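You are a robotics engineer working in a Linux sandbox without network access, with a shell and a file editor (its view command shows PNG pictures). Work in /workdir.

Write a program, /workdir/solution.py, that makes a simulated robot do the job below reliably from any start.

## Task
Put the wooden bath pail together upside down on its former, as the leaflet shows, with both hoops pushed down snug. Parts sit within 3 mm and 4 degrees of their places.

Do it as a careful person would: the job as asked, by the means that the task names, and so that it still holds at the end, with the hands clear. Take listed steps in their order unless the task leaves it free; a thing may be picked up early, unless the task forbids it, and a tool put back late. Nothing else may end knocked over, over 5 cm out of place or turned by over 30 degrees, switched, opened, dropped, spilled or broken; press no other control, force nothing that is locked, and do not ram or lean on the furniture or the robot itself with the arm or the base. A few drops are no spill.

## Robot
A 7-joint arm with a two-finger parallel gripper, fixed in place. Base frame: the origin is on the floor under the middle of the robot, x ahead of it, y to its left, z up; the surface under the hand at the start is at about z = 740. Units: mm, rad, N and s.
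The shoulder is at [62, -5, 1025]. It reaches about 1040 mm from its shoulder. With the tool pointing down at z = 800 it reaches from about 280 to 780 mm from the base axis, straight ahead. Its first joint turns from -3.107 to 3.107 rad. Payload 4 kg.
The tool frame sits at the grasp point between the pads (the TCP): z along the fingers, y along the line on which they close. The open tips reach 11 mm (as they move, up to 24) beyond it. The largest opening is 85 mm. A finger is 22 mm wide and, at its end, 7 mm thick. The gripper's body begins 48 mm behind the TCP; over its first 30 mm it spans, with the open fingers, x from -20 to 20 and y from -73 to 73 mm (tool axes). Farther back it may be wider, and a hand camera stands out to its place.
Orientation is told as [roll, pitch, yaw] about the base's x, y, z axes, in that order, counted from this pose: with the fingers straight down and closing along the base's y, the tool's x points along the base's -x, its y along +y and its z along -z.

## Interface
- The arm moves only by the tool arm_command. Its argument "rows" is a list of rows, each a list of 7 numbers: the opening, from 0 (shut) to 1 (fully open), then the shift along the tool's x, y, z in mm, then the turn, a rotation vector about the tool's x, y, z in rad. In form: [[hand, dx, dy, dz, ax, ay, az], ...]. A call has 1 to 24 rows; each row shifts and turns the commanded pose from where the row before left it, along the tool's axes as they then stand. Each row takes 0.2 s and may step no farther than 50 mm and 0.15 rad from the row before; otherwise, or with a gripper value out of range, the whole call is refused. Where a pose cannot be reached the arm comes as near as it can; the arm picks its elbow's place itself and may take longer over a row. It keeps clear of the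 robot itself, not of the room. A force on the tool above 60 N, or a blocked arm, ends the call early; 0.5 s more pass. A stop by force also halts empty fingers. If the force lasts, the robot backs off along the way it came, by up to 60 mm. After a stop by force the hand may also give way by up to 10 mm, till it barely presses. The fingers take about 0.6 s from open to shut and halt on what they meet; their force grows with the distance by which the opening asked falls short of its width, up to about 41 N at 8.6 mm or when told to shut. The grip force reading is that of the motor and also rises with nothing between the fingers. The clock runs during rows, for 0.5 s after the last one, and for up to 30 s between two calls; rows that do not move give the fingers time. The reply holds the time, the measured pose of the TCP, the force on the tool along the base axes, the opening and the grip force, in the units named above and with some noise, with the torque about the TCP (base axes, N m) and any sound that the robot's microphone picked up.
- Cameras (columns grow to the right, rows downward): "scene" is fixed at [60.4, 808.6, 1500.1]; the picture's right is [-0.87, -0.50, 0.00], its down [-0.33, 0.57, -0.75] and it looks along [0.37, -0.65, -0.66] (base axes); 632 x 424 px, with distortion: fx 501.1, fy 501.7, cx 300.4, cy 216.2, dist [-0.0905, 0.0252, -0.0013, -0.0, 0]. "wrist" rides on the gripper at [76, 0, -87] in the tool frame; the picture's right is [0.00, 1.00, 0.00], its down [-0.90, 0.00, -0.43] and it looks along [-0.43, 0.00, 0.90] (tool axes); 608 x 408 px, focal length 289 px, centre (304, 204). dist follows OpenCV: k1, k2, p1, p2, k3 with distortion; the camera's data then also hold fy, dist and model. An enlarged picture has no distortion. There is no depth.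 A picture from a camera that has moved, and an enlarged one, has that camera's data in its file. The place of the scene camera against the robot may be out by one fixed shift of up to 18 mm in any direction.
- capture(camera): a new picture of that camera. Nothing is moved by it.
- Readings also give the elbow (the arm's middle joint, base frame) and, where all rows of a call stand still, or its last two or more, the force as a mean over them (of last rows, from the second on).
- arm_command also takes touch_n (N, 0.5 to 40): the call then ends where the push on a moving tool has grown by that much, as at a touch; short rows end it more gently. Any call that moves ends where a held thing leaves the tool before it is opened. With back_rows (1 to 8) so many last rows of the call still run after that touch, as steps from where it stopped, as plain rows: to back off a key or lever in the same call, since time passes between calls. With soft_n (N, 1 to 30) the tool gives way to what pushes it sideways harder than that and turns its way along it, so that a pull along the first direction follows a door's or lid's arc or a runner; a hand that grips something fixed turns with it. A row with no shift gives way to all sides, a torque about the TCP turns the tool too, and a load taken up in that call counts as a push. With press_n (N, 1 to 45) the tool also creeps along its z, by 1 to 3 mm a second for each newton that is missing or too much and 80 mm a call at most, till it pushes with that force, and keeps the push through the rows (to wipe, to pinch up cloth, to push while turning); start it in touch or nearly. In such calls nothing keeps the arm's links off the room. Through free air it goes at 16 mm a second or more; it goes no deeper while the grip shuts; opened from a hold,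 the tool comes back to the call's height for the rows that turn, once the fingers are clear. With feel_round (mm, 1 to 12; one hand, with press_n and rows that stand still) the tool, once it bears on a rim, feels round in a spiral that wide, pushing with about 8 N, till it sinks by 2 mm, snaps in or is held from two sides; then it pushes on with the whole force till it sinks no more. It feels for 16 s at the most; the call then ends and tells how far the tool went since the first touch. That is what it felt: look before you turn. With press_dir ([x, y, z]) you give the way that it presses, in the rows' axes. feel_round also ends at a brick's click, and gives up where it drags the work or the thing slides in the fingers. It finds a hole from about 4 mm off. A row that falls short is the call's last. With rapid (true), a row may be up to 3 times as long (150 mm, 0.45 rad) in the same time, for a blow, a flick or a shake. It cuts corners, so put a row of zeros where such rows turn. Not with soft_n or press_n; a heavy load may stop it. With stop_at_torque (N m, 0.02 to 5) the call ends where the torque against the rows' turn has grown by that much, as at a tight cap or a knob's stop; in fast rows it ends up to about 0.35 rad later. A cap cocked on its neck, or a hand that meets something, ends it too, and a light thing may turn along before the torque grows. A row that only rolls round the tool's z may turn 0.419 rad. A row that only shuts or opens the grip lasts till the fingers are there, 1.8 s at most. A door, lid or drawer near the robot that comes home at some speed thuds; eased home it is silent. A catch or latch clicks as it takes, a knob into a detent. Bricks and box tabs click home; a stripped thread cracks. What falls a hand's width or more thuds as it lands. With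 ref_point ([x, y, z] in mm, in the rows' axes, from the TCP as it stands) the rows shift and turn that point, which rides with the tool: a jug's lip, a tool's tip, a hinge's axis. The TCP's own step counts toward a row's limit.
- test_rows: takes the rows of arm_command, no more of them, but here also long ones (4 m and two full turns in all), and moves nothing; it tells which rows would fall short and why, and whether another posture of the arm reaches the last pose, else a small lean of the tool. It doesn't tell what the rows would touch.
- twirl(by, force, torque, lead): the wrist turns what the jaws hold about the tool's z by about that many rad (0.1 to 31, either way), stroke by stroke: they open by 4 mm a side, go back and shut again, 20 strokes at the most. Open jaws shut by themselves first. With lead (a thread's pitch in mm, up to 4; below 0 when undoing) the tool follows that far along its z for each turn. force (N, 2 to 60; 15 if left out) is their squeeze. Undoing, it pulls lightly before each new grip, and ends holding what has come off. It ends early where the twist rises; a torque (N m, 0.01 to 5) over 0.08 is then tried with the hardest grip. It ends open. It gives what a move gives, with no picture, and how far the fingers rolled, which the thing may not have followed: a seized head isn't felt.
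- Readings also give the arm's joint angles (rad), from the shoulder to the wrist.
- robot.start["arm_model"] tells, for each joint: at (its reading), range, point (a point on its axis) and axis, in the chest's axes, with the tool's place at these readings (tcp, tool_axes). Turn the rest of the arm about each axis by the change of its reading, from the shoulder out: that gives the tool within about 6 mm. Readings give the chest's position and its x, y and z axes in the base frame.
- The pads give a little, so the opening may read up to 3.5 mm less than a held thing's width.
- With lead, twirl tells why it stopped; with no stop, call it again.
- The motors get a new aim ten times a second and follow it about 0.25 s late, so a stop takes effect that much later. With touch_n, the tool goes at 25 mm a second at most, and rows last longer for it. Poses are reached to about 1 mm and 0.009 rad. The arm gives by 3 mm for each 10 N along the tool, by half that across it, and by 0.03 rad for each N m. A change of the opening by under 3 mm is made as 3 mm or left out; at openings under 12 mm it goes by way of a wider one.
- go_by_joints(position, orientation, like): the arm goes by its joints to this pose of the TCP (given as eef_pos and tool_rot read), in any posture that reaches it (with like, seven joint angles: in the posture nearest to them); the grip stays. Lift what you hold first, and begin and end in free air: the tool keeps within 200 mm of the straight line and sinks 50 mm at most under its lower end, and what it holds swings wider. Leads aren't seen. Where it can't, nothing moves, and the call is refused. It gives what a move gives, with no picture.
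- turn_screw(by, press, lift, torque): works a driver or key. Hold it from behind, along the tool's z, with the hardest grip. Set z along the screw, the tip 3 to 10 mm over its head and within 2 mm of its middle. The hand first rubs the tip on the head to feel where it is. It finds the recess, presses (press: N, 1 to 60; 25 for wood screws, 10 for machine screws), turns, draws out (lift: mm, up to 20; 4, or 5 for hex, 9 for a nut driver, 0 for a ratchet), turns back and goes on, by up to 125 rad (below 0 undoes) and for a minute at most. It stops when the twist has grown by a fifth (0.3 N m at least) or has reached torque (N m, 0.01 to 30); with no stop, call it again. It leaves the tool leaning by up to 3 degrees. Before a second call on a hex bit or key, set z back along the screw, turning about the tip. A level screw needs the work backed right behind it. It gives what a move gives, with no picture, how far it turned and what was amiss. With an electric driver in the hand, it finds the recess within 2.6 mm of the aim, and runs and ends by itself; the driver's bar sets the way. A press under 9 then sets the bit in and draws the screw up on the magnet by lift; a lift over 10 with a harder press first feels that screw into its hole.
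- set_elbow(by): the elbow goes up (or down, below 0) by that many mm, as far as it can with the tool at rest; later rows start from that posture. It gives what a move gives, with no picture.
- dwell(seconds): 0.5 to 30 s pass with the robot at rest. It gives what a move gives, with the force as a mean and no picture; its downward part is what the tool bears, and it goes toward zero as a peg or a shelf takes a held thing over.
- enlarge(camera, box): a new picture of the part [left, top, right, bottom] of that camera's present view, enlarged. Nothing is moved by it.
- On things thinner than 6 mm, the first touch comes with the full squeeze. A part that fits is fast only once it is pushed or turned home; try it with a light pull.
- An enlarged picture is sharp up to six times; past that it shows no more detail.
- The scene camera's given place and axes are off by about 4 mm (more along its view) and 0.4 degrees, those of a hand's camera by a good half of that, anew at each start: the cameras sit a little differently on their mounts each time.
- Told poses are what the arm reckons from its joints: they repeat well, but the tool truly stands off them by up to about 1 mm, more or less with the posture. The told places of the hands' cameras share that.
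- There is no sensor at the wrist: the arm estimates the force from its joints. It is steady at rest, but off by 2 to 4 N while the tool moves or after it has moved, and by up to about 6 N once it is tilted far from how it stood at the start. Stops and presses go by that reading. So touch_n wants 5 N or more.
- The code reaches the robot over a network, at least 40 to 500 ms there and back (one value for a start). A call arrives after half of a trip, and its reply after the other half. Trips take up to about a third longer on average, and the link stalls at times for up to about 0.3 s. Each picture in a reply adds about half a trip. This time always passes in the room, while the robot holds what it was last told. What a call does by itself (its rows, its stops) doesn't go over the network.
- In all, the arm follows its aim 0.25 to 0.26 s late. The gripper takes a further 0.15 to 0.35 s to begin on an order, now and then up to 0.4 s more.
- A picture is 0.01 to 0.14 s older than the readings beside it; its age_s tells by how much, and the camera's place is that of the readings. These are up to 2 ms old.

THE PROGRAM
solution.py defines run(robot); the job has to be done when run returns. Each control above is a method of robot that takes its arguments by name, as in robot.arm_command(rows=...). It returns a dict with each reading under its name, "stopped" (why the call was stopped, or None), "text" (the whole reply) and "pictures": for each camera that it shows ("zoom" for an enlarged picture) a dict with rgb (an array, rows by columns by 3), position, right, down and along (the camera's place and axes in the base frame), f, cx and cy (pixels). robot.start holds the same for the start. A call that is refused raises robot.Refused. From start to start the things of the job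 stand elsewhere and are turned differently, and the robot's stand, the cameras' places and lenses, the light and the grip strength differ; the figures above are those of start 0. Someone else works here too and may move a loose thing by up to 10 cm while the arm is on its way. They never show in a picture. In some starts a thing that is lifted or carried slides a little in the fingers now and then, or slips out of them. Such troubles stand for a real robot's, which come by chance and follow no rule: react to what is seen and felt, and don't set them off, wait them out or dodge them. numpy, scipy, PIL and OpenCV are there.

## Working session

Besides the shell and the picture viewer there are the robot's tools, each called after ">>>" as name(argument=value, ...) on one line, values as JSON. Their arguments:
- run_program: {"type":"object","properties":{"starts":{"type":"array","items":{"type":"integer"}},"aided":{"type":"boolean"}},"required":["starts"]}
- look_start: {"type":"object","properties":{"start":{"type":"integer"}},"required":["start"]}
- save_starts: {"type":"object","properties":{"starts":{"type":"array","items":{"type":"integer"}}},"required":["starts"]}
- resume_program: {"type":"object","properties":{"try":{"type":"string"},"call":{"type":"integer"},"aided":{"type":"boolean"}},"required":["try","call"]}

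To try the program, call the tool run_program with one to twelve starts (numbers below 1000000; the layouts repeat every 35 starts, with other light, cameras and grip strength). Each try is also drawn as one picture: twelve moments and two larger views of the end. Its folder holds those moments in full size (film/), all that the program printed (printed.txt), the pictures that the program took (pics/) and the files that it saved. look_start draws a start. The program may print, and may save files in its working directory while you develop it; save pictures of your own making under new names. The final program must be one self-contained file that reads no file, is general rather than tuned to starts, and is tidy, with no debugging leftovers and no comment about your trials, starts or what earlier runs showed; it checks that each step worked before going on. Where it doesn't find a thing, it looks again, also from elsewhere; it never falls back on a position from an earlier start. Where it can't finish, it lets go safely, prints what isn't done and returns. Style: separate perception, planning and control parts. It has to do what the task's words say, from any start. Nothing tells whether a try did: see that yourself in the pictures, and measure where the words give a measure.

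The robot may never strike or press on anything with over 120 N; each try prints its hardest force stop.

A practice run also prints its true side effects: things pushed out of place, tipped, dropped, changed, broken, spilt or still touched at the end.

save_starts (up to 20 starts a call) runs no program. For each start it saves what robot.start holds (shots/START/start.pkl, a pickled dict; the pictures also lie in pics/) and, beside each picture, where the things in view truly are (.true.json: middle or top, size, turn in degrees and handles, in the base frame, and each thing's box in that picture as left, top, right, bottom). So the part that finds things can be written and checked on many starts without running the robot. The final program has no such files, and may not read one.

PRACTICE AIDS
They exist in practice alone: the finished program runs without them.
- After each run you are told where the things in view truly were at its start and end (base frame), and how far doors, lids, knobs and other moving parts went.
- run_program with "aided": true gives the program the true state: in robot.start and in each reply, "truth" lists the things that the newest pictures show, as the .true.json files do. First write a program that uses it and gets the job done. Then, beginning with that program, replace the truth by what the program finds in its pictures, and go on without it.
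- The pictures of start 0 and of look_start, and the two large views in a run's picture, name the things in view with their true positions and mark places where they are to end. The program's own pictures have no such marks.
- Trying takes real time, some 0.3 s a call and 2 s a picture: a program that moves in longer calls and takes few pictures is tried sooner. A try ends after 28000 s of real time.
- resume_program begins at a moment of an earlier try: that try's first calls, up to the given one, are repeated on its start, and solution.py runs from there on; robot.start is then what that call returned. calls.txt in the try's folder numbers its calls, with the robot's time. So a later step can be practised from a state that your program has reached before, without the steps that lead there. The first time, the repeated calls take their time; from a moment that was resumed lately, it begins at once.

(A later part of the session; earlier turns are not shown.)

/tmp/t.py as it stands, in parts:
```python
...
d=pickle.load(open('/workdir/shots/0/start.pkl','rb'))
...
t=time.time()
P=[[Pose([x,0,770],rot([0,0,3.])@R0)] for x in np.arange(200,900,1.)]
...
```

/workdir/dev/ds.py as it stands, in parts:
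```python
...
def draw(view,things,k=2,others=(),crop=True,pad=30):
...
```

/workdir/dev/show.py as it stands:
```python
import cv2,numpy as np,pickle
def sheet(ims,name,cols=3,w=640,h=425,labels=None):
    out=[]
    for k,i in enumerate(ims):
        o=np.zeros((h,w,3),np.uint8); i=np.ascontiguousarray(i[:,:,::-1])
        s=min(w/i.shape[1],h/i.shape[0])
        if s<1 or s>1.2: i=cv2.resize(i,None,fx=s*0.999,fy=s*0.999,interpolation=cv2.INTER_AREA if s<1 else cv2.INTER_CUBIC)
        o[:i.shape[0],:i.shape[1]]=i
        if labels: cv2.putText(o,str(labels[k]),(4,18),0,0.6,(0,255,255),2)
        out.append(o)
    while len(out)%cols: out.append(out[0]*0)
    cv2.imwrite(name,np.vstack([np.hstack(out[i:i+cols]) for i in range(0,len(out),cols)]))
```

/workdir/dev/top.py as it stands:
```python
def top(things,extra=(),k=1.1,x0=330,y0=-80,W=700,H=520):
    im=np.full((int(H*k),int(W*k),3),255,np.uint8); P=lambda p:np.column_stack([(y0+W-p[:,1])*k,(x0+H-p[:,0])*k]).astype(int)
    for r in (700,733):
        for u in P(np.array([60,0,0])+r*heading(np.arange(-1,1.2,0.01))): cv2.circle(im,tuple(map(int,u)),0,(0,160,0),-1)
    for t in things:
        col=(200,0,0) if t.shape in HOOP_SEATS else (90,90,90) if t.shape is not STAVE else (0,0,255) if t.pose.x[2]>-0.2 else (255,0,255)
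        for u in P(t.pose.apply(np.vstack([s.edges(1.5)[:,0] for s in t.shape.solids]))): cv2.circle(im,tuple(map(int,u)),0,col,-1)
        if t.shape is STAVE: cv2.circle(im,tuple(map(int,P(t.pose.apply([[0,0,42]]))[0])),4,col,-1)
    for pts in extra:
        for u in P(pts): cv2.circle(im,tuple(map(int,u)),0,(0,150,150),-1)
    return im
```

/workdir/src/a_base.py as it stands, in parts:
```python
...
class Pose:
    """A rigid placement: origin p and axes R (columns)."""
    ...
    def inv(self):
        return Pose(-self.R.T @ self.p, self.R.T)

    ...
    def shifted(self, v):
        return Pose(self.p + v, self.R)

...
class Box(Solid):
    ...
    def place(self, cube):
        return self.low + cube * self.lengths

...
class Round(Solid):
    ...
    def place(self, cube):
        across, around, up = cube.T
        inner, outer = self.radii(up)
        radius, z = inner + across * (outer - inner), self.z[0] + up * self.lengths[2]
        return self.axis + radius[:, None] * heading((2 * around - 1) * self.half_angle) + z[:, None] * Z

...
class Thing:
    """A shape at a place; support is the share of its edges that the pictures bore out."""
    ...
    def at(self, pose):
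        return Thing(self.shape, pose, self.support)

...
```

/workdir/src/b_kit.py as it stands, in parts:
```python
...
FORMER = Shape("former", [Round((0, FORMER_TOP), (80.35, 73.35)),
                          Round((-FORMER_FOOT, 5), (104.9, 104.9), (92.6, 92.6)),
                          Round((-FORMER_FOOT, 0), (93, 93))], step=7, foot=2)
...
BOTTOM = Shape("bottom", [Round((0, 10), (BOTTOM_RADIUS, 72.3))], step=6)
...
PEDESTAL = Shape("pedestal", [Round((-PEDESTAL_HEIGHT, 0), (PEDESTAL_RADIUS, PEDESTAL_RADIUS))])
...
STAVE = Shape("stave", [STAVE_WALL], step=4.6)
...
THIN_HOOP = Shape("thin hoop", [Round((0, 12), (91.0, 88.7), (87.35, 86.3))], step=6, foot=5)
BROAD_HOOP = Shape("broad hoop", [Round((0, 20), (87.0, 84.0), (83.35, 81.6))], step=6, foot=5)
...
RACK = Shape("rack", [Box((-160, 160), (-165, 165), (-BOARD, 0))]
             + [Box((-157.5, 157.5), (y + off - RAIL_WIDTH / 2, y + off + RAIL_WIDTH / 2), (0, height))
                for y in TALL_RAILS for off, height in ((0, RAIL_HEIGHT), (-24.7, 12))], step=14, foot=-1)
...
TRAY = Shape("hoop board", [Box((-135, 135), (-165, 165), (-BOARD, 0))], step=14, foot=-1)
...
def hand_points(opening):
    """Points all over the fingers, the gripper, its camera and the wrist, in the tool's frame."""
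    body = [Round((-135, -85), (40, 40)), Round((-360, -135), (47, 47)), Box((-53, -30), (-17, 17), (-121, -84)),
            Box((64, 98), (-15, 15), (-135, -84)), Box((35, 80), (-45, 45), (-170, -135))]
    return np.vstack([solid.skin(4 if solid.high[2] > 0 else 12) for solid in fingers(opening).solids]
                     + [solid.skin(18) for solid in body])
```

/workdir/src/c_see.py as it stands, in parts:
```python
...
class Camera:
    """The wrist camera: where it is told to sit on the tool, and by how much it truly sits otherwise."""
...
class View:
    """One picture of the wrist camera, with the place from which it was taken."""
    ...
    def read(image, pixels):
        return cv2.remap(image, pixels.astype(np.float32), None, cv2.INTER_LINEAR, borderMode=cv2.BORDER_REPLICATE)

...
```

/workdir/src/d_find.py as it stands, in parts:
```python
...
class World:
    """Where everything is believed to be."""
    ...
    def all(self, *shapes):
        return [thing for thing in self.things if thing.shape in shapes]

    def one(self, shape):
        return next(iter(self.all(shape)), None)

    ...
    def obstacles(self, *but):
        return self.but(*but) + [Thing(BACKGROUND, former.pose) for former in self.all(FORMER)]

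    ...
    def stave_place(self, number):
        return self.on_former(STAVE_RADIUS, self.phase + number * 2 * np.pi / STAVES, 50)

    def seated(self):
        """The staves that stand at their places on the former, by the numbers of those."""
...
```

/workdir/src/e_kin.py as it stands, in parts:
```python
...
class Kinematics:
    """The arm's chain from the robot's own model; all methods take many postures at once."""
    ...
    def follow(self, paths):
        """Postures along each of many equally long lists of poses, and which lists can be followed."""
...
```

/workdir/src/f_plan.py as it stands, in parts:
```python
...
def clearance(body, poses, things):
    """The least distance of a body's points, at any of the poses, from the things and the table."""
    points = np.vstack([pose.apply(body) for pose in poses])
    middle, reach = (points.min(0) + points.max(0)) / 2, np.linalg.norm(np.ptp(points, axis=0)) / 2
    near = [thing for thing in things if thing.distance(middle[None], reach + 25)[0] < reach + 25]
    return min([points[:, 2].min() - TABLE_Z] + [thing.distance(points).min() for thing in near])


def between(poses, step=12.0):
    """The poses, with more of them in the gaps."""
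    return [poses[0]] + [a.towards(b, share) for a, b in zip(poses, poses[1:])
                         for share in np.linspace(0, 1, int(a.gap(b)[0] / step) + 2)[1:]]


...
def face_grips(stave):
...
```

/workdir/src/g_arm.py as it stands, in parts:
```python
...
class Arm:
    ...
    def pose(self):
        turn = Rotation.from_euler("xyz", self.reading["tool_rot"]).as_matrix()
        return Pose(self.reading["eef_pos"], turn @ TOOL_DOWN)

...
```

>>> run_program(starts=[0,12], aided=true)

```text
start 0: the program ran to its end; ended at 1331 s after 603 calls; force stops 0; side effects: pail stave5 on the floor; picture: runs/016_start0/film.png
truly, at the start (base frame, mm): pail former middle [470.0, 60.0, 789.0], turned -96.0 degrees; pail bottom middle [429.0, -194.0, 791.0], turned -91.0 degrees; pail stave middle [371.0, 489.0, 796.0], turned -173.0 degrees; pail stave middle [378.0, 426.0, 796.0], turned -173.0 degrees; pail stave middle [386.0, 364.0, 796.0], turned -173.0 degrees; pail stave middle [393.0, 301.0, 796.0], turned -173.0 degrees; pail stave middle [401.0, 239.0, 796.0], turned -173.0 degrees; pail stave middle [430.0, 496.0, 796.0], turned -173.0 degrees; pail stave middle [438.0, 434.0, 796.0], turned -173.0 degrees; pail stave middle [490.0, 470.0, 752.0], turned 112.0 degrees; pail stave middle [453.0, 308.0, 796.0], turned -173.0 degrees; pail stave middle [460.0, 246.0, 796.0], turned -173.0 degrees; thin copper hoop middle [591.0, 348.0, 752.0], turned -83.0 degrees; broad copper hoop middle [609.0, -287.0, 756.0], turned -158.0 degrees; stave rack middle [521.0, 380.0, 758.0], turned -83.0 degrees
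truly, at the end (base frame, mm): pail former middle [470.0, 60.0, 789.0], turned -96.0 degrees; pail bottom middle [470.0, 60.0, 843.0], turned -81.0 degrees; pail stave middle [363.0, 354.0, 768.0], turned -174.0 degrees; pail stave middle [411.0, 430.0, 782.0], turned -171.0 degrees; pail stave middle [546.0, 85.0, 808.0], turned 18.0 degrees; pail stave middle [546.0, 36.0, 808.0], turned -18.0 degrees; pail stave middle [464.0, 353.0, 781.0], turned 7.0 degrees; pail stave middle [443.0, -257.0, 6.0], turned 37.0 degrees; pail stave middle [517.0, 125.0, 808.0], turned 55.0 degrees; pail stave middle [491.0, 470.0, 752.0], turned 113.0 degrees; pail stave middle [516.0, -4.0, 808.0], turned -55.0 degrees; pail stave middle [469.0, -19.0, 808.0], turned -90.0 degrees; thin copper hoop middle [597.0, 348.0, 752.0], turned -83.0 degrees; broad copper hoop middle [609.0, -287.0, 756.0], turned -158.0 degrees; stave rack middle [521.0, 380.0, 758.0], turned -83.0 degrees
Setback with the staves: stopped in row 4: the force on the tool changed by as much as was asked; the commanded pose now lies on the row's line, as far along as the tool got
Setback with the staves: the stave slipped out of the fingers
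Setback with the staves: stopped in row 3: the force on the tool changed by as much as was asked; the commanded pose now lies on the row's line, as far along as the tool got
Setback with the staves: stopped in row 3: the force on the tool changed by as much as was asked; the commanded pose now lies on the row's line, as far along as the tool got
Setback with the staves: stopped in row 3: the force on the tool changed by as much as was asked; the commanded pose now lies on the row's line, as far along as the tool got
Setback with the staves: stopped in row 3: the force on the tool changed by as much as was asked; the commanded pose now lies on the row's line, as far along as the tool got
Setback with the staves: stopped in row 3: the force on the tool changed by as much as was asked; the commanded pose now lies on the row's line, as far along as the tool got
Not done: finding the parts and what comes after.
t 1331 calls 603 pics 152 cpu 68

start 12: the program ran to its end; ended at 468 s after 264 calls; force stops 0; side effects: none; picture: runs/016_start12/film.png
truly, at the start (base frame, mm): pail former middle [598.0, 112.0, 789.0], turned -93.0 degrees; pail bottom middle [516.0, -129.0, 791.0], turned -87.0 degrees; pail stave middle [449.0, 531.0, 796.0], turned -178.0 degrees; pail stave middle [451.0, 468.0, 796.0], turned -178.0 degrees; pail stave middle [453.0, 405.0, 796.0], turned -178.0 degrees; pail stave middle [455.0, 342.0, 796.0], turned -178.0 degrees; pail stave middle [457.0, 280.0, 796.0], turned -178.0 degrees; pail stave middle [509.0, 533.0, 796.0], turned -178.0 degrees; pail stave middle [511.0, 470.0, 796.0], turned -178.0 degrees; pail stave middle [513.0, 407.0, 796.0], turned -178.0 degrees; pail stave middle [515.0, 344.0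, 796.0], turned -178.0 degrees; pail stave middle [517.0, 281.0, 796.0], turned -178.0 degrees; thin copper hoop middle [704.0, 414.0, 752.0], turned 148.0 degrees; broad copper hoop middle [721.0, -227.0, 756.0], turned -150.0 degrees; hoop board middle [603.0, -169.0, 763.0], turned -87.0 degrees
truly, at the end (base frame, mm): pail former middle [598.0, 112.0, 789.0], turned -93.0 degrees; pail bottom middle [599.0, 113.0, 843.0], turned -77.0 degrees; pail stave middle [546.0, 45.0, 812.0], turned -122.0 degrees; pail stave middle [522.0, 137.0, 808.0], turned 162.0 degrees; pail stave middle [599.0, 192.0, 808.0], turned 90.0 degrees; pail stave middle [674.0, 137.0, 808.0], turned 18.0 degrees; pail stave middle [645.0, 48.0, 808.0], turned -53.0 degrees; pail stave middle [523.0, 86.0, 808.0], turned -159.0 degrees; pail stave middle [552.0, 177.0, 808.0], turned 126.0 degrees; pail stave middle [645.0, 177.0, 808.0], turned 54.0 degrees; pail stave middle [673.0, 88.0, 808.0], turned -18.0 degrees; pail stave middle [598.0, 33.0, 808.0], turned -89.0 degrees; thin copper hoop middle [704.0, 414.0, 752.0], turned 148.0 degrees; broad copper hoop middle [721.0, -227.0, 756.0], turned -150.0 degrees
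Setback with the staves: stopped in row 5: the force on the tool changed by as much as was asked; the commanded pose now lies on the row's line, as far along as the tool got
Setback with the staves: there is no way to take a stave
Setback with the staves: there is no way to take a stave
Setback with the staves: there is no way to take a stave
Setback with the staves: there is no way to take a stave
Setback with the staves: there is no way to take a stave
Setback with the staves: there is no way to take a stave
Not done: finding the parts and what comes after.
t 468 calls 264 pics 70 cpu 32
```

```bash
cd /workdir && ls runs/016_start12 | head; cut -c1-150 runs/016_start12/trace.txt | head -130
```

```text
calls.txt
film
film.png
pics
printed.txt
solution.py
trace.txt
views.pkl
0 == survey call 0 pic 0 cpu0
0    set_elbow [-0.73, 0.41, -1.26, 1.58, 0.4, 1.44, 2.57] -> [-0.195, 0.197, -0.421, 1.599, 0.082, 1.361, 2.906]
27    set_elbow [0.61, 0.35, 0.66, 1.71, -0.38, 0.92, -1.36] -> [0.375, 0.316, 0.342, 1.7, -0.232, 0.888, -1.497]
32   put former[598.  112.9 758. ] t0.0 s0.70 |e[0.  0.9 0. ] t0 y-93
32   put rack[589.4 411.  746. ] t0.0 s0.38
32   put hoop board[ 603.4 -167.8  746. ] t0.0 s0.57
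32   put bottom[ 516.8 -128.8  787.2] t1.1 s0.67 |e[0.9 0.2 1.2] t0 y-87
32   put thin hoop[704.3 414.4 744.3] t0.3 s0.56 |e[ 0.3  0.4 -1.7] t0 y148
32   put broad hoop[ 721.7 -227.   742.5] t0.9 s0.50 |e[ 0.6  0.1 -3.5] t0 y-150
32 == lay_bottom call 18 pic 8 cpu3
43   put bottom[ 516.2 -128.4  786.6] t0.3 s0.85 |e[0.2 0.6 0.6] t0 y-87
43   put pedestal[ 516.2 -128.4  786.6] t0.0 s0.00
48   confirm bottom[ 515.9 -128.5  786.7] t0.3 s0.85 |e[-0.1  0.5  0.7] t0 y-87 d [-0.3 -0.1  0. ]
48   take open52 w10.0 cost0.2 z [ 34.  93. -16.] at [-26.3 -72.4   5.2]
61   holding 10.1 10.1
64   inhand bottom[592.8  91.4 893.9] t0.6 s0.79 |e[-2.2 -1.5  0.9] t1 y-77 d [-1.4 -0.   0.8] [-0.5 -0.   0.2]
68   put bottom[593.4  91.8 838.8] t0.2 s0.79 |e[ -1.6  -1.2 -54.2] t1 y-77
82   put bottom[595.5  93.  838.8] t0.1 s0.85 |e[ 0.5 -0.   0.8] t0 y-78
82 == centre_bottom call 46 pic 16 cpu3
90   put bottom[598.  112.9 838.8] t0.1 s0.85 |e[ 3.  19.9  0.8] t0 y-78
102   put bottom[598.3 113.6 838.7] t0.4 s0.86 |e[0.3 0.6 0.7] t0 y-77
102 == find_more_staves call 55 pic 19 cpu3
102 == review_staves call 55 pic 19 cpu3
116   found stave[451.4 468.9 796.6] t0.3 s0.69 y-178 |e[0.4 0.9 0.6] t0 y-178
116   found stave[448.2 531.7 796.5] t1.1 s0.68 y-177 |e[-0.8  0.7  0.5] t0 y-178
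116   found stave[453.5 405.9 796.6] t0.2 s0.68 y-178 |e[0.5 0.9 0.6] t0 y-178
116   found stave[455.5 343.3 796.6] t0.4 s0.71 y-178 |e[0.5 1.3 0.6] t0 y-178
116   found stave[457.4 280.3 796.4] t0.2 s0.72 y-179 |e[0.4 0.3 0.4] t0 y-178
116   found stave[510.8 471.1 796.9] t0.4 s0.61 y-178 |e[-0.2  1.1  0.9] t0 y-178
116   found stave[508.8 534.  796.4] t0.5 s0.65 y-178 |e[-0.2  1.   0.4] t0 y-178
116   found stave[513.  408.3 796.5] t0.4 s0.61 y-178 |e[0.  1.3 0.5] t0 y-178
116   found stave[514.3 345.7 796.8] t1.6 s0.61 y-177 |e[-0.7  1.7  0.8] t0 y-178
116   found stave[517.4 282.6 796.2] t0.2 s0.63 y-179 |e[0.4 1.6 0.2] t0 y-178
116 == move_stave call 63 pic 23 cpu5
124   confirm stave[517.1 281.9 796.2] t0.2 s0.63 y-178 |e[0.1 0.9 0.2] t0 y-178 d [-0.3 -0.6 -0. ]
124   take open30 w9.3 cost0.3 z [  -9.    0. -100.] at [-4.1  0.  62.4]
131   holding 9.1 9.1
134   inhand stave[597.7  26.4 931.6] t1.3 s0.77 y-90 |e[-0.3  0.4 -1.4] t1 y-90 d [ 0.2 -0.5  2.3] [ 0.7  0.8 -0.2]
139   put stave[597.5  33.6 809.6] t0.1 s0.77 y-90 |e[  -0.5    7.6 -123.4] t1 y-90
144   put stave[598.9  34.1 809.4] t0.2 s0.84 y-90 |e[-0.1  1.1  1.4] t0 y-90
144 == move_stave call 78 pic 26 cpu6
153   confirm stave[456.8 279.7 796.4] t0.3 s0.72 y-178 |e[-0.2 -0.3  0.4] t0 y-178 d [-0.6 -0.5 -0. ]
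153   take open30 w9.3 cost0.2 z [  -9.   -0. -100.] at [-4.1  0.  62.4]
159   holding 9.1 9.1
162   inhand stave[509.5 282.6 855.7] t2.7 s0.87 y-178 |e[-0.5  0.6 -0.3] t3 y-178 d [0.2 0.2 1.1] [-0.8  0.1  0.1]
174   put stave[644.5  49.3 810.8] t0.4 s0.87 y-54 |e[45.5 16.3  2.8] t0 y-90
178   put stave[644.4  48.5 810.7] t0.6 s0.83 y-53 |e[-1.6 -0.5  2.7] t0 y-52
178 == move_stave call 94 pic 29 cpu11
178    set_elbow [0.42, 0.72, 0.57, 1.19, -0.3, 1.26, -2.4] -> [0.361, 0.707, 0.45, 1.189, -0.22, 1.243, -2.457]
186   confirm stave[514.8 345.3 796.8] t1.3 s0.61 y-178 |e[-0.2  1.3  0.8] t0 y-178 d [ 0.6 -0.4 -0. ]
186   take open30 w9.3 cost0.1 z [-11.   2. -99.] at [-4.1  0.  62.4]
193   holding 9.1 9.1
195   inhand stave[509.2 345.4 855.4] t2.0 s0.67 y-178 |e[ 0.2  1.4 -0.6] t2 y-178 d [-0.4  0.2  1.1] [-0.5  1.5  0.3]
205   put stave[674.3  88.2 810.3] t0.2 s0.67 y-18 |e[28.3 39.2  2.3] t0 y-52
209   put stave[673.7  89.3 810. ] t0.5 s0.61 y-18 |e[0.7 1.3 2. ] t0 y-18
209 == move_stave call 111 pic 32 cpu15
215   confirm stave[454.7 343.2 796.6] t0.5 s0.71 y-178 |e[-0.3  1.2  0.6] t0 y-178 d [-0.7 -0.2 -0. ]
215   take open30 w9.3 cost0.2 z [  -9.    0. -100.] at [-4.1  0.  62.4]
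222   holding 9.1 9.1
222    set_elbow [0.4, 0.68, -0.56, 1.14, 0.27, 1.46, 0.71] -> [0.447, 0.658, -0.452, 1.148, 0.204, 1.454, 0.756]
226   inhand stave[507.6 343.3 855.2] t1.4 s0.90 y-178 |e[-0.4  0.3 -0.8] t2 y-178 d [-1.5 -0.2  1.1] [ 0.4 -0.  -0.8]
236   put stave[673.1 137.4 809.7] t0.2 s0.90 y18 |e[ 0.1 49.4  1.7] t0 y-18
240   put stave[673.9 136.8 809.5] t0.5 s0.87 y18 |e[-0.1  0.8  1.5] t0 y18
240 == move_stave call 128 pic 35 cpu18
245   confirm stave[512.7 407.6 796.4] t0.4 s0.61 y-178 |e[-0.3  0.6  0.4] t0 y-178 d [-0.3 -0.7 -0. ]
245   take open30 w9.3 cost0.1 z [  -9.    0. -100.] at [-4.1  0.  62.4]
252   holding 9.1 9.1
254   inhand stave[506.2 412.3 852.5] t2.6 s0.66 y-178 |e[-0.8  4.3 -3.5] t2 y-179 d [-4.6  0.1  4. ] [-0.1 -1.9  0.1]
266   put stave[644.5 177.5 808.7] t0.3 s0.66 y54 |e[-29.5  41.5   0.7] t0 y18
270   put stave[643.2 178.  808.5] t0.5 s0.85 y54 |e[0.2 0.  0.5] t0 y54
270 == move_stave call 144 pic 38 cpu20
270    set_elbow [0.0, 0.81, -0.56, 1.06, 0.33, 1.31, 2.03] -> [0.19, 0.747, -0.127, 1.068, 0.009, 1.279, 2.227]
277   confirm stave[452.5 406.  796.6] t0.3 s0.68 y-178 |e[-0.5  1.   0.6] t0 y-178 d [-0.9  0.  -0. ]
277   take open30 w9.3 cost0.2 z [  -9.    0. -100.] at [-4.1  0.  62.4]
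283   holding 9.1 9.1
286   inhand stave[505.5 408.  856.4] t2.5 s0.85 y-178 |e[-0.5  0.  -0.6] t3 y-178 d [-0.1  0.1  0.9] [-0.6  0.   0.2]
293   put stave[598.2 193.1 810.5] t0.2 s0.85 y90 |e[-44.8  15.1   2.5] t0 y54
297   put stave[598.7 192.5 810.3] t0.3 s0.90 y90 |e[0.7 0.5 2.3] t0 y90
297 == move_stave call 160 pic 41 cpu22
302   confirm stave[510.5 471.  796.9] t0.4 s0.61 y-178 |e[-0.5  1.   0.9] t0 y-178 d [-0.3 -0.1 -0. ]
302   take open30 w9.3 cost0.1 z [  -9.    0. -100.] at [-4.1  0.  62.4]
309   holding 9.1 9.1
312   inhand stave[546.  183.6 932.1] t0.2 s0.71 y127 |e[-1.   0.6 -0.9] t0 y127 d [-1.3  0.   1.3] [-0.4 -0.3 -0.8]
317   put stave[551.8 177.1 810. ] t0.3 s0.71 y126 |e[-46.2 -14.9   2. ] t0 y90
321   put stave[552.1 177.8 809.9] t0.4 s0.89 y126 |e[0.1 0.8 1.9] t0 y126
321 == move_stave call 175 pic 44 cpu23
325   confirm stave[450.6 468.9 796.6] t0.4 s0.69 y-178 |e[-0.4  0.9  0.6] t0 y-178 d [-0.8  0.  -0. ]
325   take open30 w9.3 cost0.1 z [  -9.    0. -100.] at [-4.1  0.  62.4]
332   holding 9.1 9.1
335   inhand stave[516.  139.6 931.7] t0.3 s0.90 y163 |e[ 0.   0.6 -0.3] t0 y162 d [-0.6  0.   1.2] [-0.  -0.1 -0.5]
340   put stave[522.9 137.1 809.8] t0.3 s0.90 y162 |e[-29.1 -39.9   1.8] t0 y126
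344   put stave[522.4 137.3 809.7] t0.3 s0.91 y162 |e[0.4 0.3 1.7] t0 y162
344 == move_stave call 190 pic 47 cpu23
348   confirm stave[508.7 533.9 796.4] t0.5 s0.65 y-178 |e[-0.3  0.9  0.4] t0 y-178 d [-0.1 -0.  -0. ]
348   take open30 w9.3 cost2.6 z [ -8.  32. -94.] at [-4.1  4.6 64.3]
355   holding 9.6 9.6
359   inhand stave[516.1  86.5 932.6] t0.3 s0.80 y-164 |e[ 0.1  0.5 -0.4] t1 y-164 d [-0.2 -0.   1.1] [-0.7 -0.   1.4]
364   put stave[522.6  87.9 811.2] t0.4 s0.80 y-162 |e[  0.6 -49.1   3.2] t0 y162
368   put stave[522.   87.8 811.2] t0.3 s0.88 y-162 |e[-1.   2.8  3.2] t0 y-161
368 == move_stave call 205 pic 50 cpu23
372   confirm stave[448.7 531.8 796.5] t0.4 s0.68 y-178 |e[-0.3  0.8  0.5] t0 y-178 d [ 0.5  0.  -0. ]
372   take open30 w9.3 cost0.3 z [-11.   0. -99.] at [-4.1  0.  62.4]
379   holding 9.1 9.1
384   inhand stave[548.3  42.8 933.5] t0.1 s0.84 y-126 |e[0.3 0.8 0.5] t0 y-126 d [ 0.1 -0.2  0.1] [-0.1 -0.  -0.1]
387   STOP 216 arm_command stopped in row 5: the force on the tool changed by as much as was aske [550.1, 46.8, 877.2] [-1.5, 0.9, 0.2] 9.1
389   SETBACK stopped in row 5: the force on the tool changed by as much as was asked; the commanded pose now lies on the row's line, as far along as 
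389 == recover call 216 pic 52 cpu23
389   put stave[547.1  43.  815.2] t0.9 s0.84 y-126 |e[ 24.1 -42.    7.2] t0 y-161
392 == review_staves call 218 pic 52 cpu23
401   put stave[597.6  34.7 807.8] t0.6 s0.65 y-90 |e[-0.4  1.7 -0.2] t0 y-89
401   put stave[645.7  50.  808.5] t1.1 s0.65 y-53 |e[0.7 2.  0.5] t0 y-53
401   put stave[519.5 138.7 808.4] t3.7 s0.84 y162 |e[-2.5  1.7  0.4] t0 y162
401   put stave[520.7  88.9 807.4] t2.5 s0.79 y-160 |e[-2.3  2.9 -0.6] t1 y-159
401   put stave[546.2  45.4 811.5] t1.0 s0.74 y-121 |e[ 0.2  0.4 -0.5] t1 y-122
401 == move_stave call 224 pic 55 cpu24
401   SETBACK there is no way to take a stave
401 == recover call 224 pic 55 cpu25
404 == review_staves call 225 pic 55 cpu25
410    set_elbow [0.16, 0.59, 0.5, 1.2, -0.51, 1.41, -0.17] -> [0.065, 0.572, 0.332, 1.19, -0.415, 1.379, -0.234]
414   put stave[672.9  87.7 807.8] t0.2 s0.67 y-19 |e[-0.1 -0.3 -0.2] t0 y-18
414   put stave[673.9 136.2 807.5] t0.1 s0.78 y17 |e[-0.1 -0.8 -0.5] t0 y18
414   put stave[644.3 178.  807.8] t0.1 s0.78 y54 |e[-0.7  1.  -0.2] t0 y54
414   put stave[598.7 192.7 808.2] t0.5 s0.76 y90 |e[-0.3  0.7  0.2] t0 y90
414   put stave[552.  178.1 808.2] t0.9 s0.85 y125 |e[-0.   1.1  0.2] t0 y126
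414   put stave[597.8  34.2 808. ] t0.2 s0.68 y-89 |e[-0.2  1.2 -0. ] t0 y-89
414   put stave[644.   48.7 808.1] t0.2 s0.63 y-54 |e[-1.   0.7  0.1] t0 y-53
414   put stave[522.2 137.6 807.7] t0.3 s0.82 y162 |e[ 0.2  0.6 -0.3] t0 y162
414   put stave[521.8  88.2 807.5] t1.6 s0.77 y-160 |e[-1.2  2.2 -0.5] t1 y-159
414   put stave[546.2  45.1 811.5] t1.2 s0.65 y-121 |e[ 0.2  0.1 -0.5] t1 y-122
414 == move_stave call 232 pic 58 cpu25
```

```bash
cd /workdir && grep -n -B4 -A3 -E "STOP" runs/016_start0/trace.txt | grep -v -E "SETBACK|==|set_elbow" | cut -c1-175 | head -70; sed -n 212,219p runs/016_start12/calls.txt | cut -c1-600
```

```text
101-445   put stave[406.7 346.8 795.4] t0.1 s0.78 y4 |e[-0.3  0.8 -0.6] t0 y3
103-452   confirm stave[406.3 346.4 795.4] t0.3 s0.78 y4 |e[-0.7  0.4 -0.6] t0 y3 d [-0.5 -0.3  0. ]
104-452   take open63 w52.0 cost1.7 z [-57.  -4. -82.] at [ 7.8  0.  14.8]
105:454   STOP 211 arm_command stopped in row 4: the force on the tool changed by as much as was aske [417.5, 349.5, 819.6] [0.8, 1.0, -0.7] 63.4
--
113-477   confirm stave[406.1 346.6 795.7] t0.3 s0.69 y4 |e[-0.9  0.6 -0.3] t0 y3 d [-0.4 -0.4  0. ]
114-477   take open63 w52.0 cost1.8 z [-57.  -4. -82.] at [ 7.8 -0.  14.8]
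115-486   holding 52.8 52.8
116:486   STOP 225 arm_command stopped in row 6: the held thing left the tool; the commanded pose is  [411.9, 311.7, 950.1] [0.7, 0.6, -1.3] 0.0
--
186-816   confirm stave[388.6 364.4 795.8] t4.2 s0.79 y-173 |e[ 0.6  0.4 -0.2] t4 y-173 d [ 0.9 -0.   0.1]
187-816   take open63 w52.0 cost0.9 z [ 83.  10. -55.] at [11.   0.  11.2]
188-825   holding 52.5 52.5
189-827   inhand stave[377.7 363.  855.7] t1.8 s0.71 y-173 |e[0.7 0.  0.7] t2 y-174 d [ 0.4 -0.   0.4] [-0.1  0.1  0.2]
190:832   STOP 376 arm_command stopped in row 3: the force on the tool changed by as much as was aske [371.6, 362.7, 821.8] [-1.4, -0.8, 1.4] 52.5
193-833   put stave[382.9 364.3 810.2] t2.4 s0.71 y-173 |e[  5.9   1.3 -44.8] t2 y-174
--
200-858   confirm stave[377.6 448.9 795.4] t3.2 s0.78 y-173 |e[-0.4 -0.1 -0.6] t3 y-173 d [ 0.7 -0.1 -0.1]
201-858   take open63 w52.0 cost0.7 z [ 84.  11. -54.] at [11.   0.  11.2]
202-867   holding 52.8 52.8
203-870   inhand stave[428.7 453.8 854.5] t1.3 s0.82 y-173 |e[-0.3  0.8 -0.5] t2 y-173 d [-0.3 -0.4  1.1] [-0.2 -0.4  0.1]
204:874   STOP 395 arm_command stopped in row 3: the force on the tool changed by as much as was aske [420.4, 453.0, 820.3] [-2.5, -1.4, 2.1] 52.8
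207-876   put stave[432.5 454.3 808.8] t1.7 s0.82 y-173 |e[  3.5   1.3 -46.2] t2 y-173
--
247-1045   confirm stave[387.5 364.9 795.8] t1.9 s0.82 y-173 |e[ 0.5 -0.1 -0.2] t2 y-173 d [0.6 0.1 0.2]
248-1045   take open63 w52.0 cost1.0 z [ 85.  10. -52.] at [11.  -0.  11.2]
249-1054   holding 52.5 52.5
250-1056   inhand stave[379.7 363.8 855.6] t1.9 s0.72 y-173 |e[ 0.7 -0.2 -0.4] t1 y-173 d [0.  0.1 0.1] [ 0.   0.1 -0.1]
251:1061   STOP 480 arm_command stopped in row 3: the force on the tool changed by as much as was aske [372.8, 363.0, 820.1] [-1.2, -1.1, 2.4] 52.5
254-1062   put stave[384.1 364.5 808.9] t2.2 s0.72 y-173 |e[  5.1   0.5 -47.1] t1 y-173
--
290-1220   take open64 w52.6 cost1.1 z [  10.    1. -100.] at [11.9  0.  -0.9]
291-1228   holding 53.1 53.1
293-1234   inhand stave[379.7 363.4 854.1] t1.5 s0.73 y-173 |e[ 0.7 -0.6  0.1] t2 y-173 d [ 1.1 -0.1  1.9] [ 0.2  0.4 -0.1]
294:1239   STOP 561 arm_command stopped in row 3: the force on the tool changed by as much as was aske [370.3, 362.1, 810.3] [-1.5, 0.0, 2.4] 53.1
297-1240   put stave[383.  364.  809.4] t1.8 s0.73 y-173 |e[  4.    0.  -44.6] t2 y-173
--
314-1308   confirm stave[438.2 455.6 795.9] t3.8 s0.71 y-173 |e[ 0.2  0.6 -0.1] t4 y-173 d [ 0.9 -0.1  0.1]
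315-1308   take open63 w52.0 cost0.9 z [ 84.  10. -54.] at [11.  -0.  11.2]
316-1316   holding 52.5 52.5
317-1319   inhand stave[369.2 425.2 853. ] t4.9 s0.76 y-173 |e[-1.8  0.2 -2. ] t2 y-173 d [3.1 0.2 0.2] [-0.  -2.7 -1.1]
318:1324   STOP 600 arm_command stopped in row 3: the force on the tool changed by as much as was aske [367.0, 424.2, 821.8] [-1.1, 0.2, 3.4] 52.5
321-1325   put stave[376.1 426.1 807.2] t2.1 s0.76 y-173 |e[  5.1   1.1 -47.8] t2 y-173
212 383.5 s arm_command
213 383.5 s enlarge
214 385.2 s arm_command
215 386.7 s arm_command
216 388.8 s arm_command
217 390.5 s arm_command
218 391.9 s arm_command
219 395.1 s arm_command
```

```bash
cd /workdir && sed -n 20,135p runs/016_start0/trace.txt | grep -v -E "set_elbow|holding" | cut -c1-140 | sed -n '10,100p'
```

```text
134   found stave[429.2 496.2 796.1] t0.6 s0.74 y-173 |e[-0.8  0.2  0.1] t0 y-173
134   found stave[385.  364.4 796.1] t0.6 s0.69 y-173 |e[-1.   0.4  0.1] t0 y-173
134   found stave[489.  470.1 752.5] t95.2 s0.65 y109 hollow |e[-1.   0.1  0.5] t95 y112
134 == move_stave call 62 pic 23 cpu7
150   confirm stave[459.6 246.2 795.9] t0.2 s0.74 y-173 |e[-0.4  0.2 -0.1] t0 y-173 d [-0.6 -0.6 -0. ]
150   take open30 w9.3 cost0.5 z [  -9.   -1. -100.] at [-4.1  0.  62.4]
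165   inhand stave[470.9 -26.6 932.4] t0.6 s0.82 y-90 |e[-0.1  0.4 -0.6] t1 y-90 d [-0.2 -0.4  0.3] [ 0.5  0.3 -0.3]
171   put stave[470.8 -19.9 810.2] t0.1 s0.82 y-90 |e[  -0.2    7.1 -122.8] t1 y-90
176   put stave[471.7 -18.5 810. ] t0.3 s0.85 y-90 |e[0.7 0.5 2. ] t0 y-89
176 == move_stave call 80 pic 26 cpu8
181   confirm stave[399.8 239.1 795.9] t0.2 s0.76 y-173 |e[-1.2  0.1 -0.1] t0 y-173 d [-0.9 -0.3 -0. ]
181   take open30 w9.3 cost0.2 z [  -8.   -1. -100.] at [-4.1  0.  62.4]
200   inhand stave[522.5 -10.3 933. ] t0.4 s0.80 y-54 |e[0.5 0.7 0. ] t1 y-54 d [0.1 0.1 0.1] [-0.2 -0.   0. ]
209   put stave[463.7 373.9 795.4] t2.0 s0.80 y7 |e[ 25.7 -60.1  -0.6] t0 y-173
213 == review_staves call 96 pic 28 cpu8
220   found stave[461.  373.1 796. ] t2.3 s0.76 y7 |e[-0.   0.1  0. ] t2 y7
220 == move_stave call 100 pic 30 cpu9
226   confirm stave[452.  308.7 796. ] t0.2 s0.74 y-173 |e[-1.   0.7 -0. ] t0 y-173 d [-0.5 -0.1 -0. ]
226   take open30 w9.3 cost0.1 z [  -9.   -1. -100.] at [-4.1  0.  62.4]
239   inhand stave[521.2 -10.1 932.7] t0.5 s0.80 y-54 |e[ 0.2 -0.1 -0.3] t1 y-54 d [ 0.  -0.1 -0. ] [ 0.1  0.  -0.1]
245   put stave[516.2  -4.  809.9] t0.4 s0.80 y-54 |e[45.2 15.   1.9] t0 y-89
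250   put stave[515.7  -3.6 809.8] t0.3 s0.75 y-55 |e[-0.3  0.4  1.8] t0 y-55
250 == move_stave call 115 pic 33 cpu9
257   confirm stave[461.1 373.1 795.9] t1.9 s0.76 y7 |e[ 0.1  0.1 -0.1] t2 y7 d [ 0.1  0.  -0.1]
257   take open59 w52.6 cost4.0 z [-29.  -3. -96.] at [ 6.1 -0.   4. ]
268   inhand stave[470.2 353.  856.2] t0.7 s0.61 y7 |e[-1.8 -0.   0.2] t2 y7 d [-1.6  0.  -0.1] [-0.1  1.5  0.1]
274   put stave[466.5 352.4 795.7] t2.2 s0.61 y7 |e[ -5.5  -0.6 -60.3] t2 y7
278 == review_staves call 128 pic 35 cpu12
286   put stave[465.2 352.8 786.4] t0.4 s0.51 y9 |e[ 1.2  0.8 -9.6] t2 y7
286 == move_stave call 132 pic 37 cpu13
294   confirm stave[392.4 301.5 795.9] t0.2 s0.76 y-173 |e[-0.6  0.5 -0.1] t0 y-173 d [-0.7  0.  -0. ]
294   take open30 w9.3 cost0.1 z [  -8.   -1. -100.] at [-4.1  0.  62.4]
305   inhand stave[386.1 301.3 855.5] t1.8 s0.87 y-173 |e[-0.9  0.3 -0.5] t2 y-173 d [ 0.6 -0.3  0.7] [ 0.3  0.3 -0.5]
318   put stave[546.2  35.9 811.9] t0.4 s0.87 y-18 |e[30.2 39.9  3.9] t0 y-55
323   put stave[545.3  35.5 811.6] t0.5 s0.74 y-17 |e[-0.7 -0.5  3.6] t0 y-17
323 == review_staves call 149 pic 40 cpu16
335   put stave[515.4  -3.7 807.5] t0.0 s0.87 y-55 |e[-0.6  0.3 -0.5] t0 y-55
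335   put stave[545.3  37.  807.8] t0.0 s0.71 y-17 |e[-0.7  1.  -0.2] t0 y-17
335 == move_stave call 156 pic 43 cpu16
343   confirm stave[384.9 364.6 796.1] t0.4 s0.69 y-173 |e[-1.1  0.6  0.1] t0 y-173 d [-0.1  0.1 -0. ]
343   take open30 w9.3 cost0.2 z [ -10.   -1. -100.] at [-4.1  0.  62.4]
354   inhand stave[379.3 363.3 854.8] t1.8 s0.90 y-172 |e[-0.7  0.3 -0.2] t2 y-173 d [-0.2 -0.2  0.8] [-0.  -0.  -0.8]
365   put stave[547.   85.3 810.7] t0.1 s0.90 y18 |e[ 1.  49.3  2.7] t0 y-17
370   put stave[546.4  84.6 810.6] t0.4 s0.86 y19 |e[ 0.4 -0.4  2.6] t0 y19
370 == move_stave call 172 pic 46 cpu18
376   confirm stave[437.2 433.9 796.1] t0.3 s0.70 y-173 |e[-0.8 -0.1  0.1] t0 y-173 d [ 0.1 -0.1 -0. ]
376   take open30 w9.3 cost0.1 z [  -9.   -1. -100.] at [-4.1  0.  62.4]
387   inhand stave[379.1 363.6 853.9] t1.4 s0.76 y-173 |e[-0.9  0.6 -2.1] t2 y-173 d [0.1 0.5 1.9] [-0.6  0.3 -0.6]
400   put stave[518.  125.1 809.7] t0.2 s0.76 y54 |e[-28.   40.1   1.7] t0 y19
405   put stave[516.2 125.  809.6] t0.1 s0.85 y55 |e[-0.8  0.   1.6] t0 y55
405 == move_stave call 188 pic 49 cpu20
411   confirm stave[429.3 496.4 796. ] t0.3 s0.74 y-173 |e[-0.7  0.4 -0. ] t0 y-173 d [ 0.1  0.2 -0.1]
411   take open63 w52.0 cost2.6 z [ 31.   4. -95.] at [ 5.1  0.  16.1]
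427   inhand stave[412.1 346.6 855.9] t1.9 s0.65 y7 |e[-0.9  0.6 -0.1] t2 y7 d [ 0.1 -0.   0.1] [ 0.1  0.1 -0. ]
434   put stave[407.8 346.1 796. ] t1.8 s0.65 y7 |e[-56.2  -5.9   0. ] t2 y7
438 == review_staves call 203 pic 51 cpu22
445   put stave[406.7 346.8 795.4] t0.1 s0.78 y4 |e[-0.3  0.8 -0.6] t0 y3
445 == move_stave call 207 pic 53 cpu22
452   confirm stave[406.3 346.4 795.4] t0.3 s0.78 y4 |e[-0.7  0.4 -0.6] t0 y3 d [-0.5 -0.3  0. ]
452   take open63 w52.0 cost1.7 z [-57.  -4. -82.] at [ 7.8  0.  14.8]
454   STOP 211 arm_command stopped in row 4: the force on the tool changed by as much as was aske [417.5, 349.5, 819.6] [0.8, 1.0, -0.7] 63.
456   SETBACK stopped in row 4: the force on the tool changed by as much as was asked; the commanded pose now lies on the row's line, as far
456 == recover call 211 pic 54 cpu23
458 == review_staves call 212 pic 54 cpu23
471   put stave[377.5 426.6 795.7] t0.3 s0.74 y-173 |e[-0.5  0.6 -0.3] t0 y-173
471   put stave[406.5 346.9 795.7] t0.1 s0.69 y4 |e[-0.5  0.9 -0.3] t0 y3
471   found stave[461.6 353.6 782.3] t44.5 s0.79 y7 up |e[-0.4  0.6  0.3] t44 y7
471 == move_stave call 218 pic 57 cpu24
477   confirm stave[406.1 346.6 795.7] t0.3 s0.69 y4 |e[-0.9  0.6 -0.3] t0 y3 d [-0.4 -0.4  0. ]
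477   take open63 w52.0 cost1.8 z [-57.  -4. -82.] at [ 7.8 -0.  14.8]
486   STOP 225 arm_command stopped in row 6: the held thing left the tool; the commanded pose is  [411.9, 311.7, 950.1] [0.7, 0.6, -1.3] 0.0
488   SETBACK the stave slipped out of the fingers
488 == recover call 225 pic 58 cpu25
490 == review_staves call 226 pic 58 cpu25
502   put stave[377.5 426.7 796. ] t0.2 s0.76 y-173 |e[-0.5  0.7 -0. ] t0 y-173
502   put stave[461.3 353.1 782.5] t44.4 s0.82 y7 up |e[-0.7  0.1  0.5] t44 y7
502   found stave[325.9 426.6 737. ] t84.7 s0.50 y69 up |e[-52.1   0.6 -59. ] t0 y-173
502 == move_stave call 232 pic 61 cpu26
512   confirm stave[377.5 426.9 796. ] t0.3 s0.76 y-173 |e[-0.5  0.9 -0. ] t0 y-173 d [-0.   0.2 -0. ]
512   take open30 w9.3 cost0.2 z [  -9.   -1. -100.] at [-4.1  0.  62.4]
523   inhand stave[378.9 362.6 856.1] t2.2 s0.89 y-172 |e[-1.1  0.6 -0.9] t2 y-173 d [-0.9 -0.   0.8] [-0.1 -0.1 -0.9]
529   put stave[383.4 364.1 796.8] t1.8 s0.89 y-173 |e[  3.4   2.1 -60.2] t2 y-173
533 == review_staves call 245 pic 63 cpu30
540   found stave[386.1 365.2 796. ] t2.4 s0.88 y-173 |e[-0.9  0.2  0. ] t2 y-173
540 == move_stave call 249 pic 65 cpu31
550   confirm stave[387.2 364.7 796.1] t2.4 s0.88 y-173 |e[ 0.2 -0.3  0.1] t2 y-173 d [ 1.  -0.5  0. ]
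550   take open63 w52.0 cost1.0 z [ 85.  11. -52.] at [11.   0.  11.2]
561   inhand stave[379.  363.3 856.1] t1.9 s0.74 y-173 |e[-0.   0.3  0.1] t2 y-173 d [0.5 0.1 0.4] [ 0.   0.2 -0. ]
```

```bash
cd /workdir && cat > dev/rv.py <<'E'
exec(open('/workdir/dev/ds.py').read()); exec(open('/workdir/dev/top.py').read())
SH={x.name:x for x in (FORMER,RACK,TRAY,THIN_HOOP,BROAD_HOOP,BOTTOM,STAVE,PEDESTAL)}
st=pickle.load(open('/workdir/shots/0/start.pkl','rb')); kin=Kinematics(st)
class RV:
    def __init__(s,run):
        s.dir=sorted(glob.glob(f'/workdir/runs/*{run}'))[-1]; s.d=pickle.load(open(s.dir+'/views.pkl','rb'))
    def cam(s,k):
        c=Camera.__new__(Camera); e=s.d[k]['cam']; c.told=Pose(*e[:2]); c.error=Pose(*e[2:]); c.focal=289.4; c.centre=np.array([304,204]); c.size=np.array([608,408]); return c
    def view(s,k,cam=None):
        e=s.d[k]; P=Pose(*e['told'])
        return View(dict(rgb=cv2.imdecode(e['rgb'],1),f=e['f'],cx=e['c'][0]+.5,cy=e['c'][1]+.5,position=P.p,down=P.y,along=P.z),cam or s.cam(k),e['w'])
    def views(s,*ks):
        c=s.cam(ks[-1]); return [s.view(k,c) for k in ks]
    def world(s,k):
        w=World(); w.things=[Thing(SH[n],Pose(p,R)) for n,p,R in s.d[k]['world']]; return w
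    def load(s,k):
        l=s.d[k]['load']; return l and Thing(SH[l[0]],Pose(*l[1:]))
    def show(s,ks,cols=3,w=500,over=True):
        ims=[]
        for k in ks:
            v=s.view(k); T=[t for t in s.world(k).things if t.shape not in (RACK,TRAY,PEDESTAL)]; l=s.load(k)
            ims.append(draw(v,(T+([l.at(v.tool@l.pose)] if l else [])) if over else [],1,s.world(k).all(RACK),crop=False))
        sheet(ims,'/workdir/v/a.png',cols,w,w*2//3,list(ks))
if __name__=='__main__' and len(sys.argv)>2 and sys.argv[0].endswith('rv.py'):
    RV(sys.argv[1]).show(eval(sys.argv[2]),*map(int,sys.argv[3:]))
E
cat > dev/t13.py <<'E'
exec(open('/workdir/dev/rv.py').read())
r=RV('016_start0')
for k in (27,33):
    w=r.world(k); q=r.d[k]['q']; print(list(w.seated()),w.one(BOTTOM).pose.p)
    x=[s for s in w.all(STAVE) if s not in w.seated().values()][0]
    for g in face_grips(x)[:4:2]:
        held=g.held; place=w.stave_place(min(set(range(10))-set(w.seated())))
        poses=[place.shifted(o*place.x+u*Z)@held.inv() for o,u in [(8, 125), (8, 30), (7, 8.5), (1.0, 8), (0.4, 0)]]
        lift=1.5-clearance(hand_points(17),poses[-1:],w.all(BOTTOM)); poses[-1]=poses[-1].shifted(Z*lift)
        tr,ok=kin.follow([poses]); print(lift,ok,tr[0,[0,-1]],[(t.shape.name,round(clearance(hand_points(17),between(poses),[t]),1)) for t in w.obstacles() if clearance(hand_points(17),between(poses),[t])<5])
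E
python3 dev/t13.py; python3 dev/rv.py 016_start0 "[24,25,35,36,55,56]"
```

```text
[0] [469.58  60.49 838.88]
5.3580795014979925 [ True] [[0.03 0.37 0.   1.58 0.08 1.15 0.57]
 [0.05 0.51 0.   1.79 0.1  0.8  0.52]] [('bottom', np.float64(1.5))]
5.3580795014979925 [ True] [[ 0.03  0.37  0.    1.58  0.08  1.15 -2.57]
 [ 0.05  0.51  0.    1.79  0.1   0.8  -2.63]] [('bottom', np.float64(1.5))]
[0, 1] [469.58  60.49 838.88]
5.80626288828347 [ True] [[0.09 0.41 0.   1.5  0.04 1.15 1.15]
 [0.1  0.54 0.   1.72 0.05 0.8  1.13]] [('bottom', np.float64(1.5))]
5.80626288828347 [ True] [[ 0.09  0.42  0.    1.5   0.04  1.15 -1.99]
 [ 0.1   0.54  0.    1.72  0.05  0.8  -2.01]] [('bottom', np.float64(1.5))]
```

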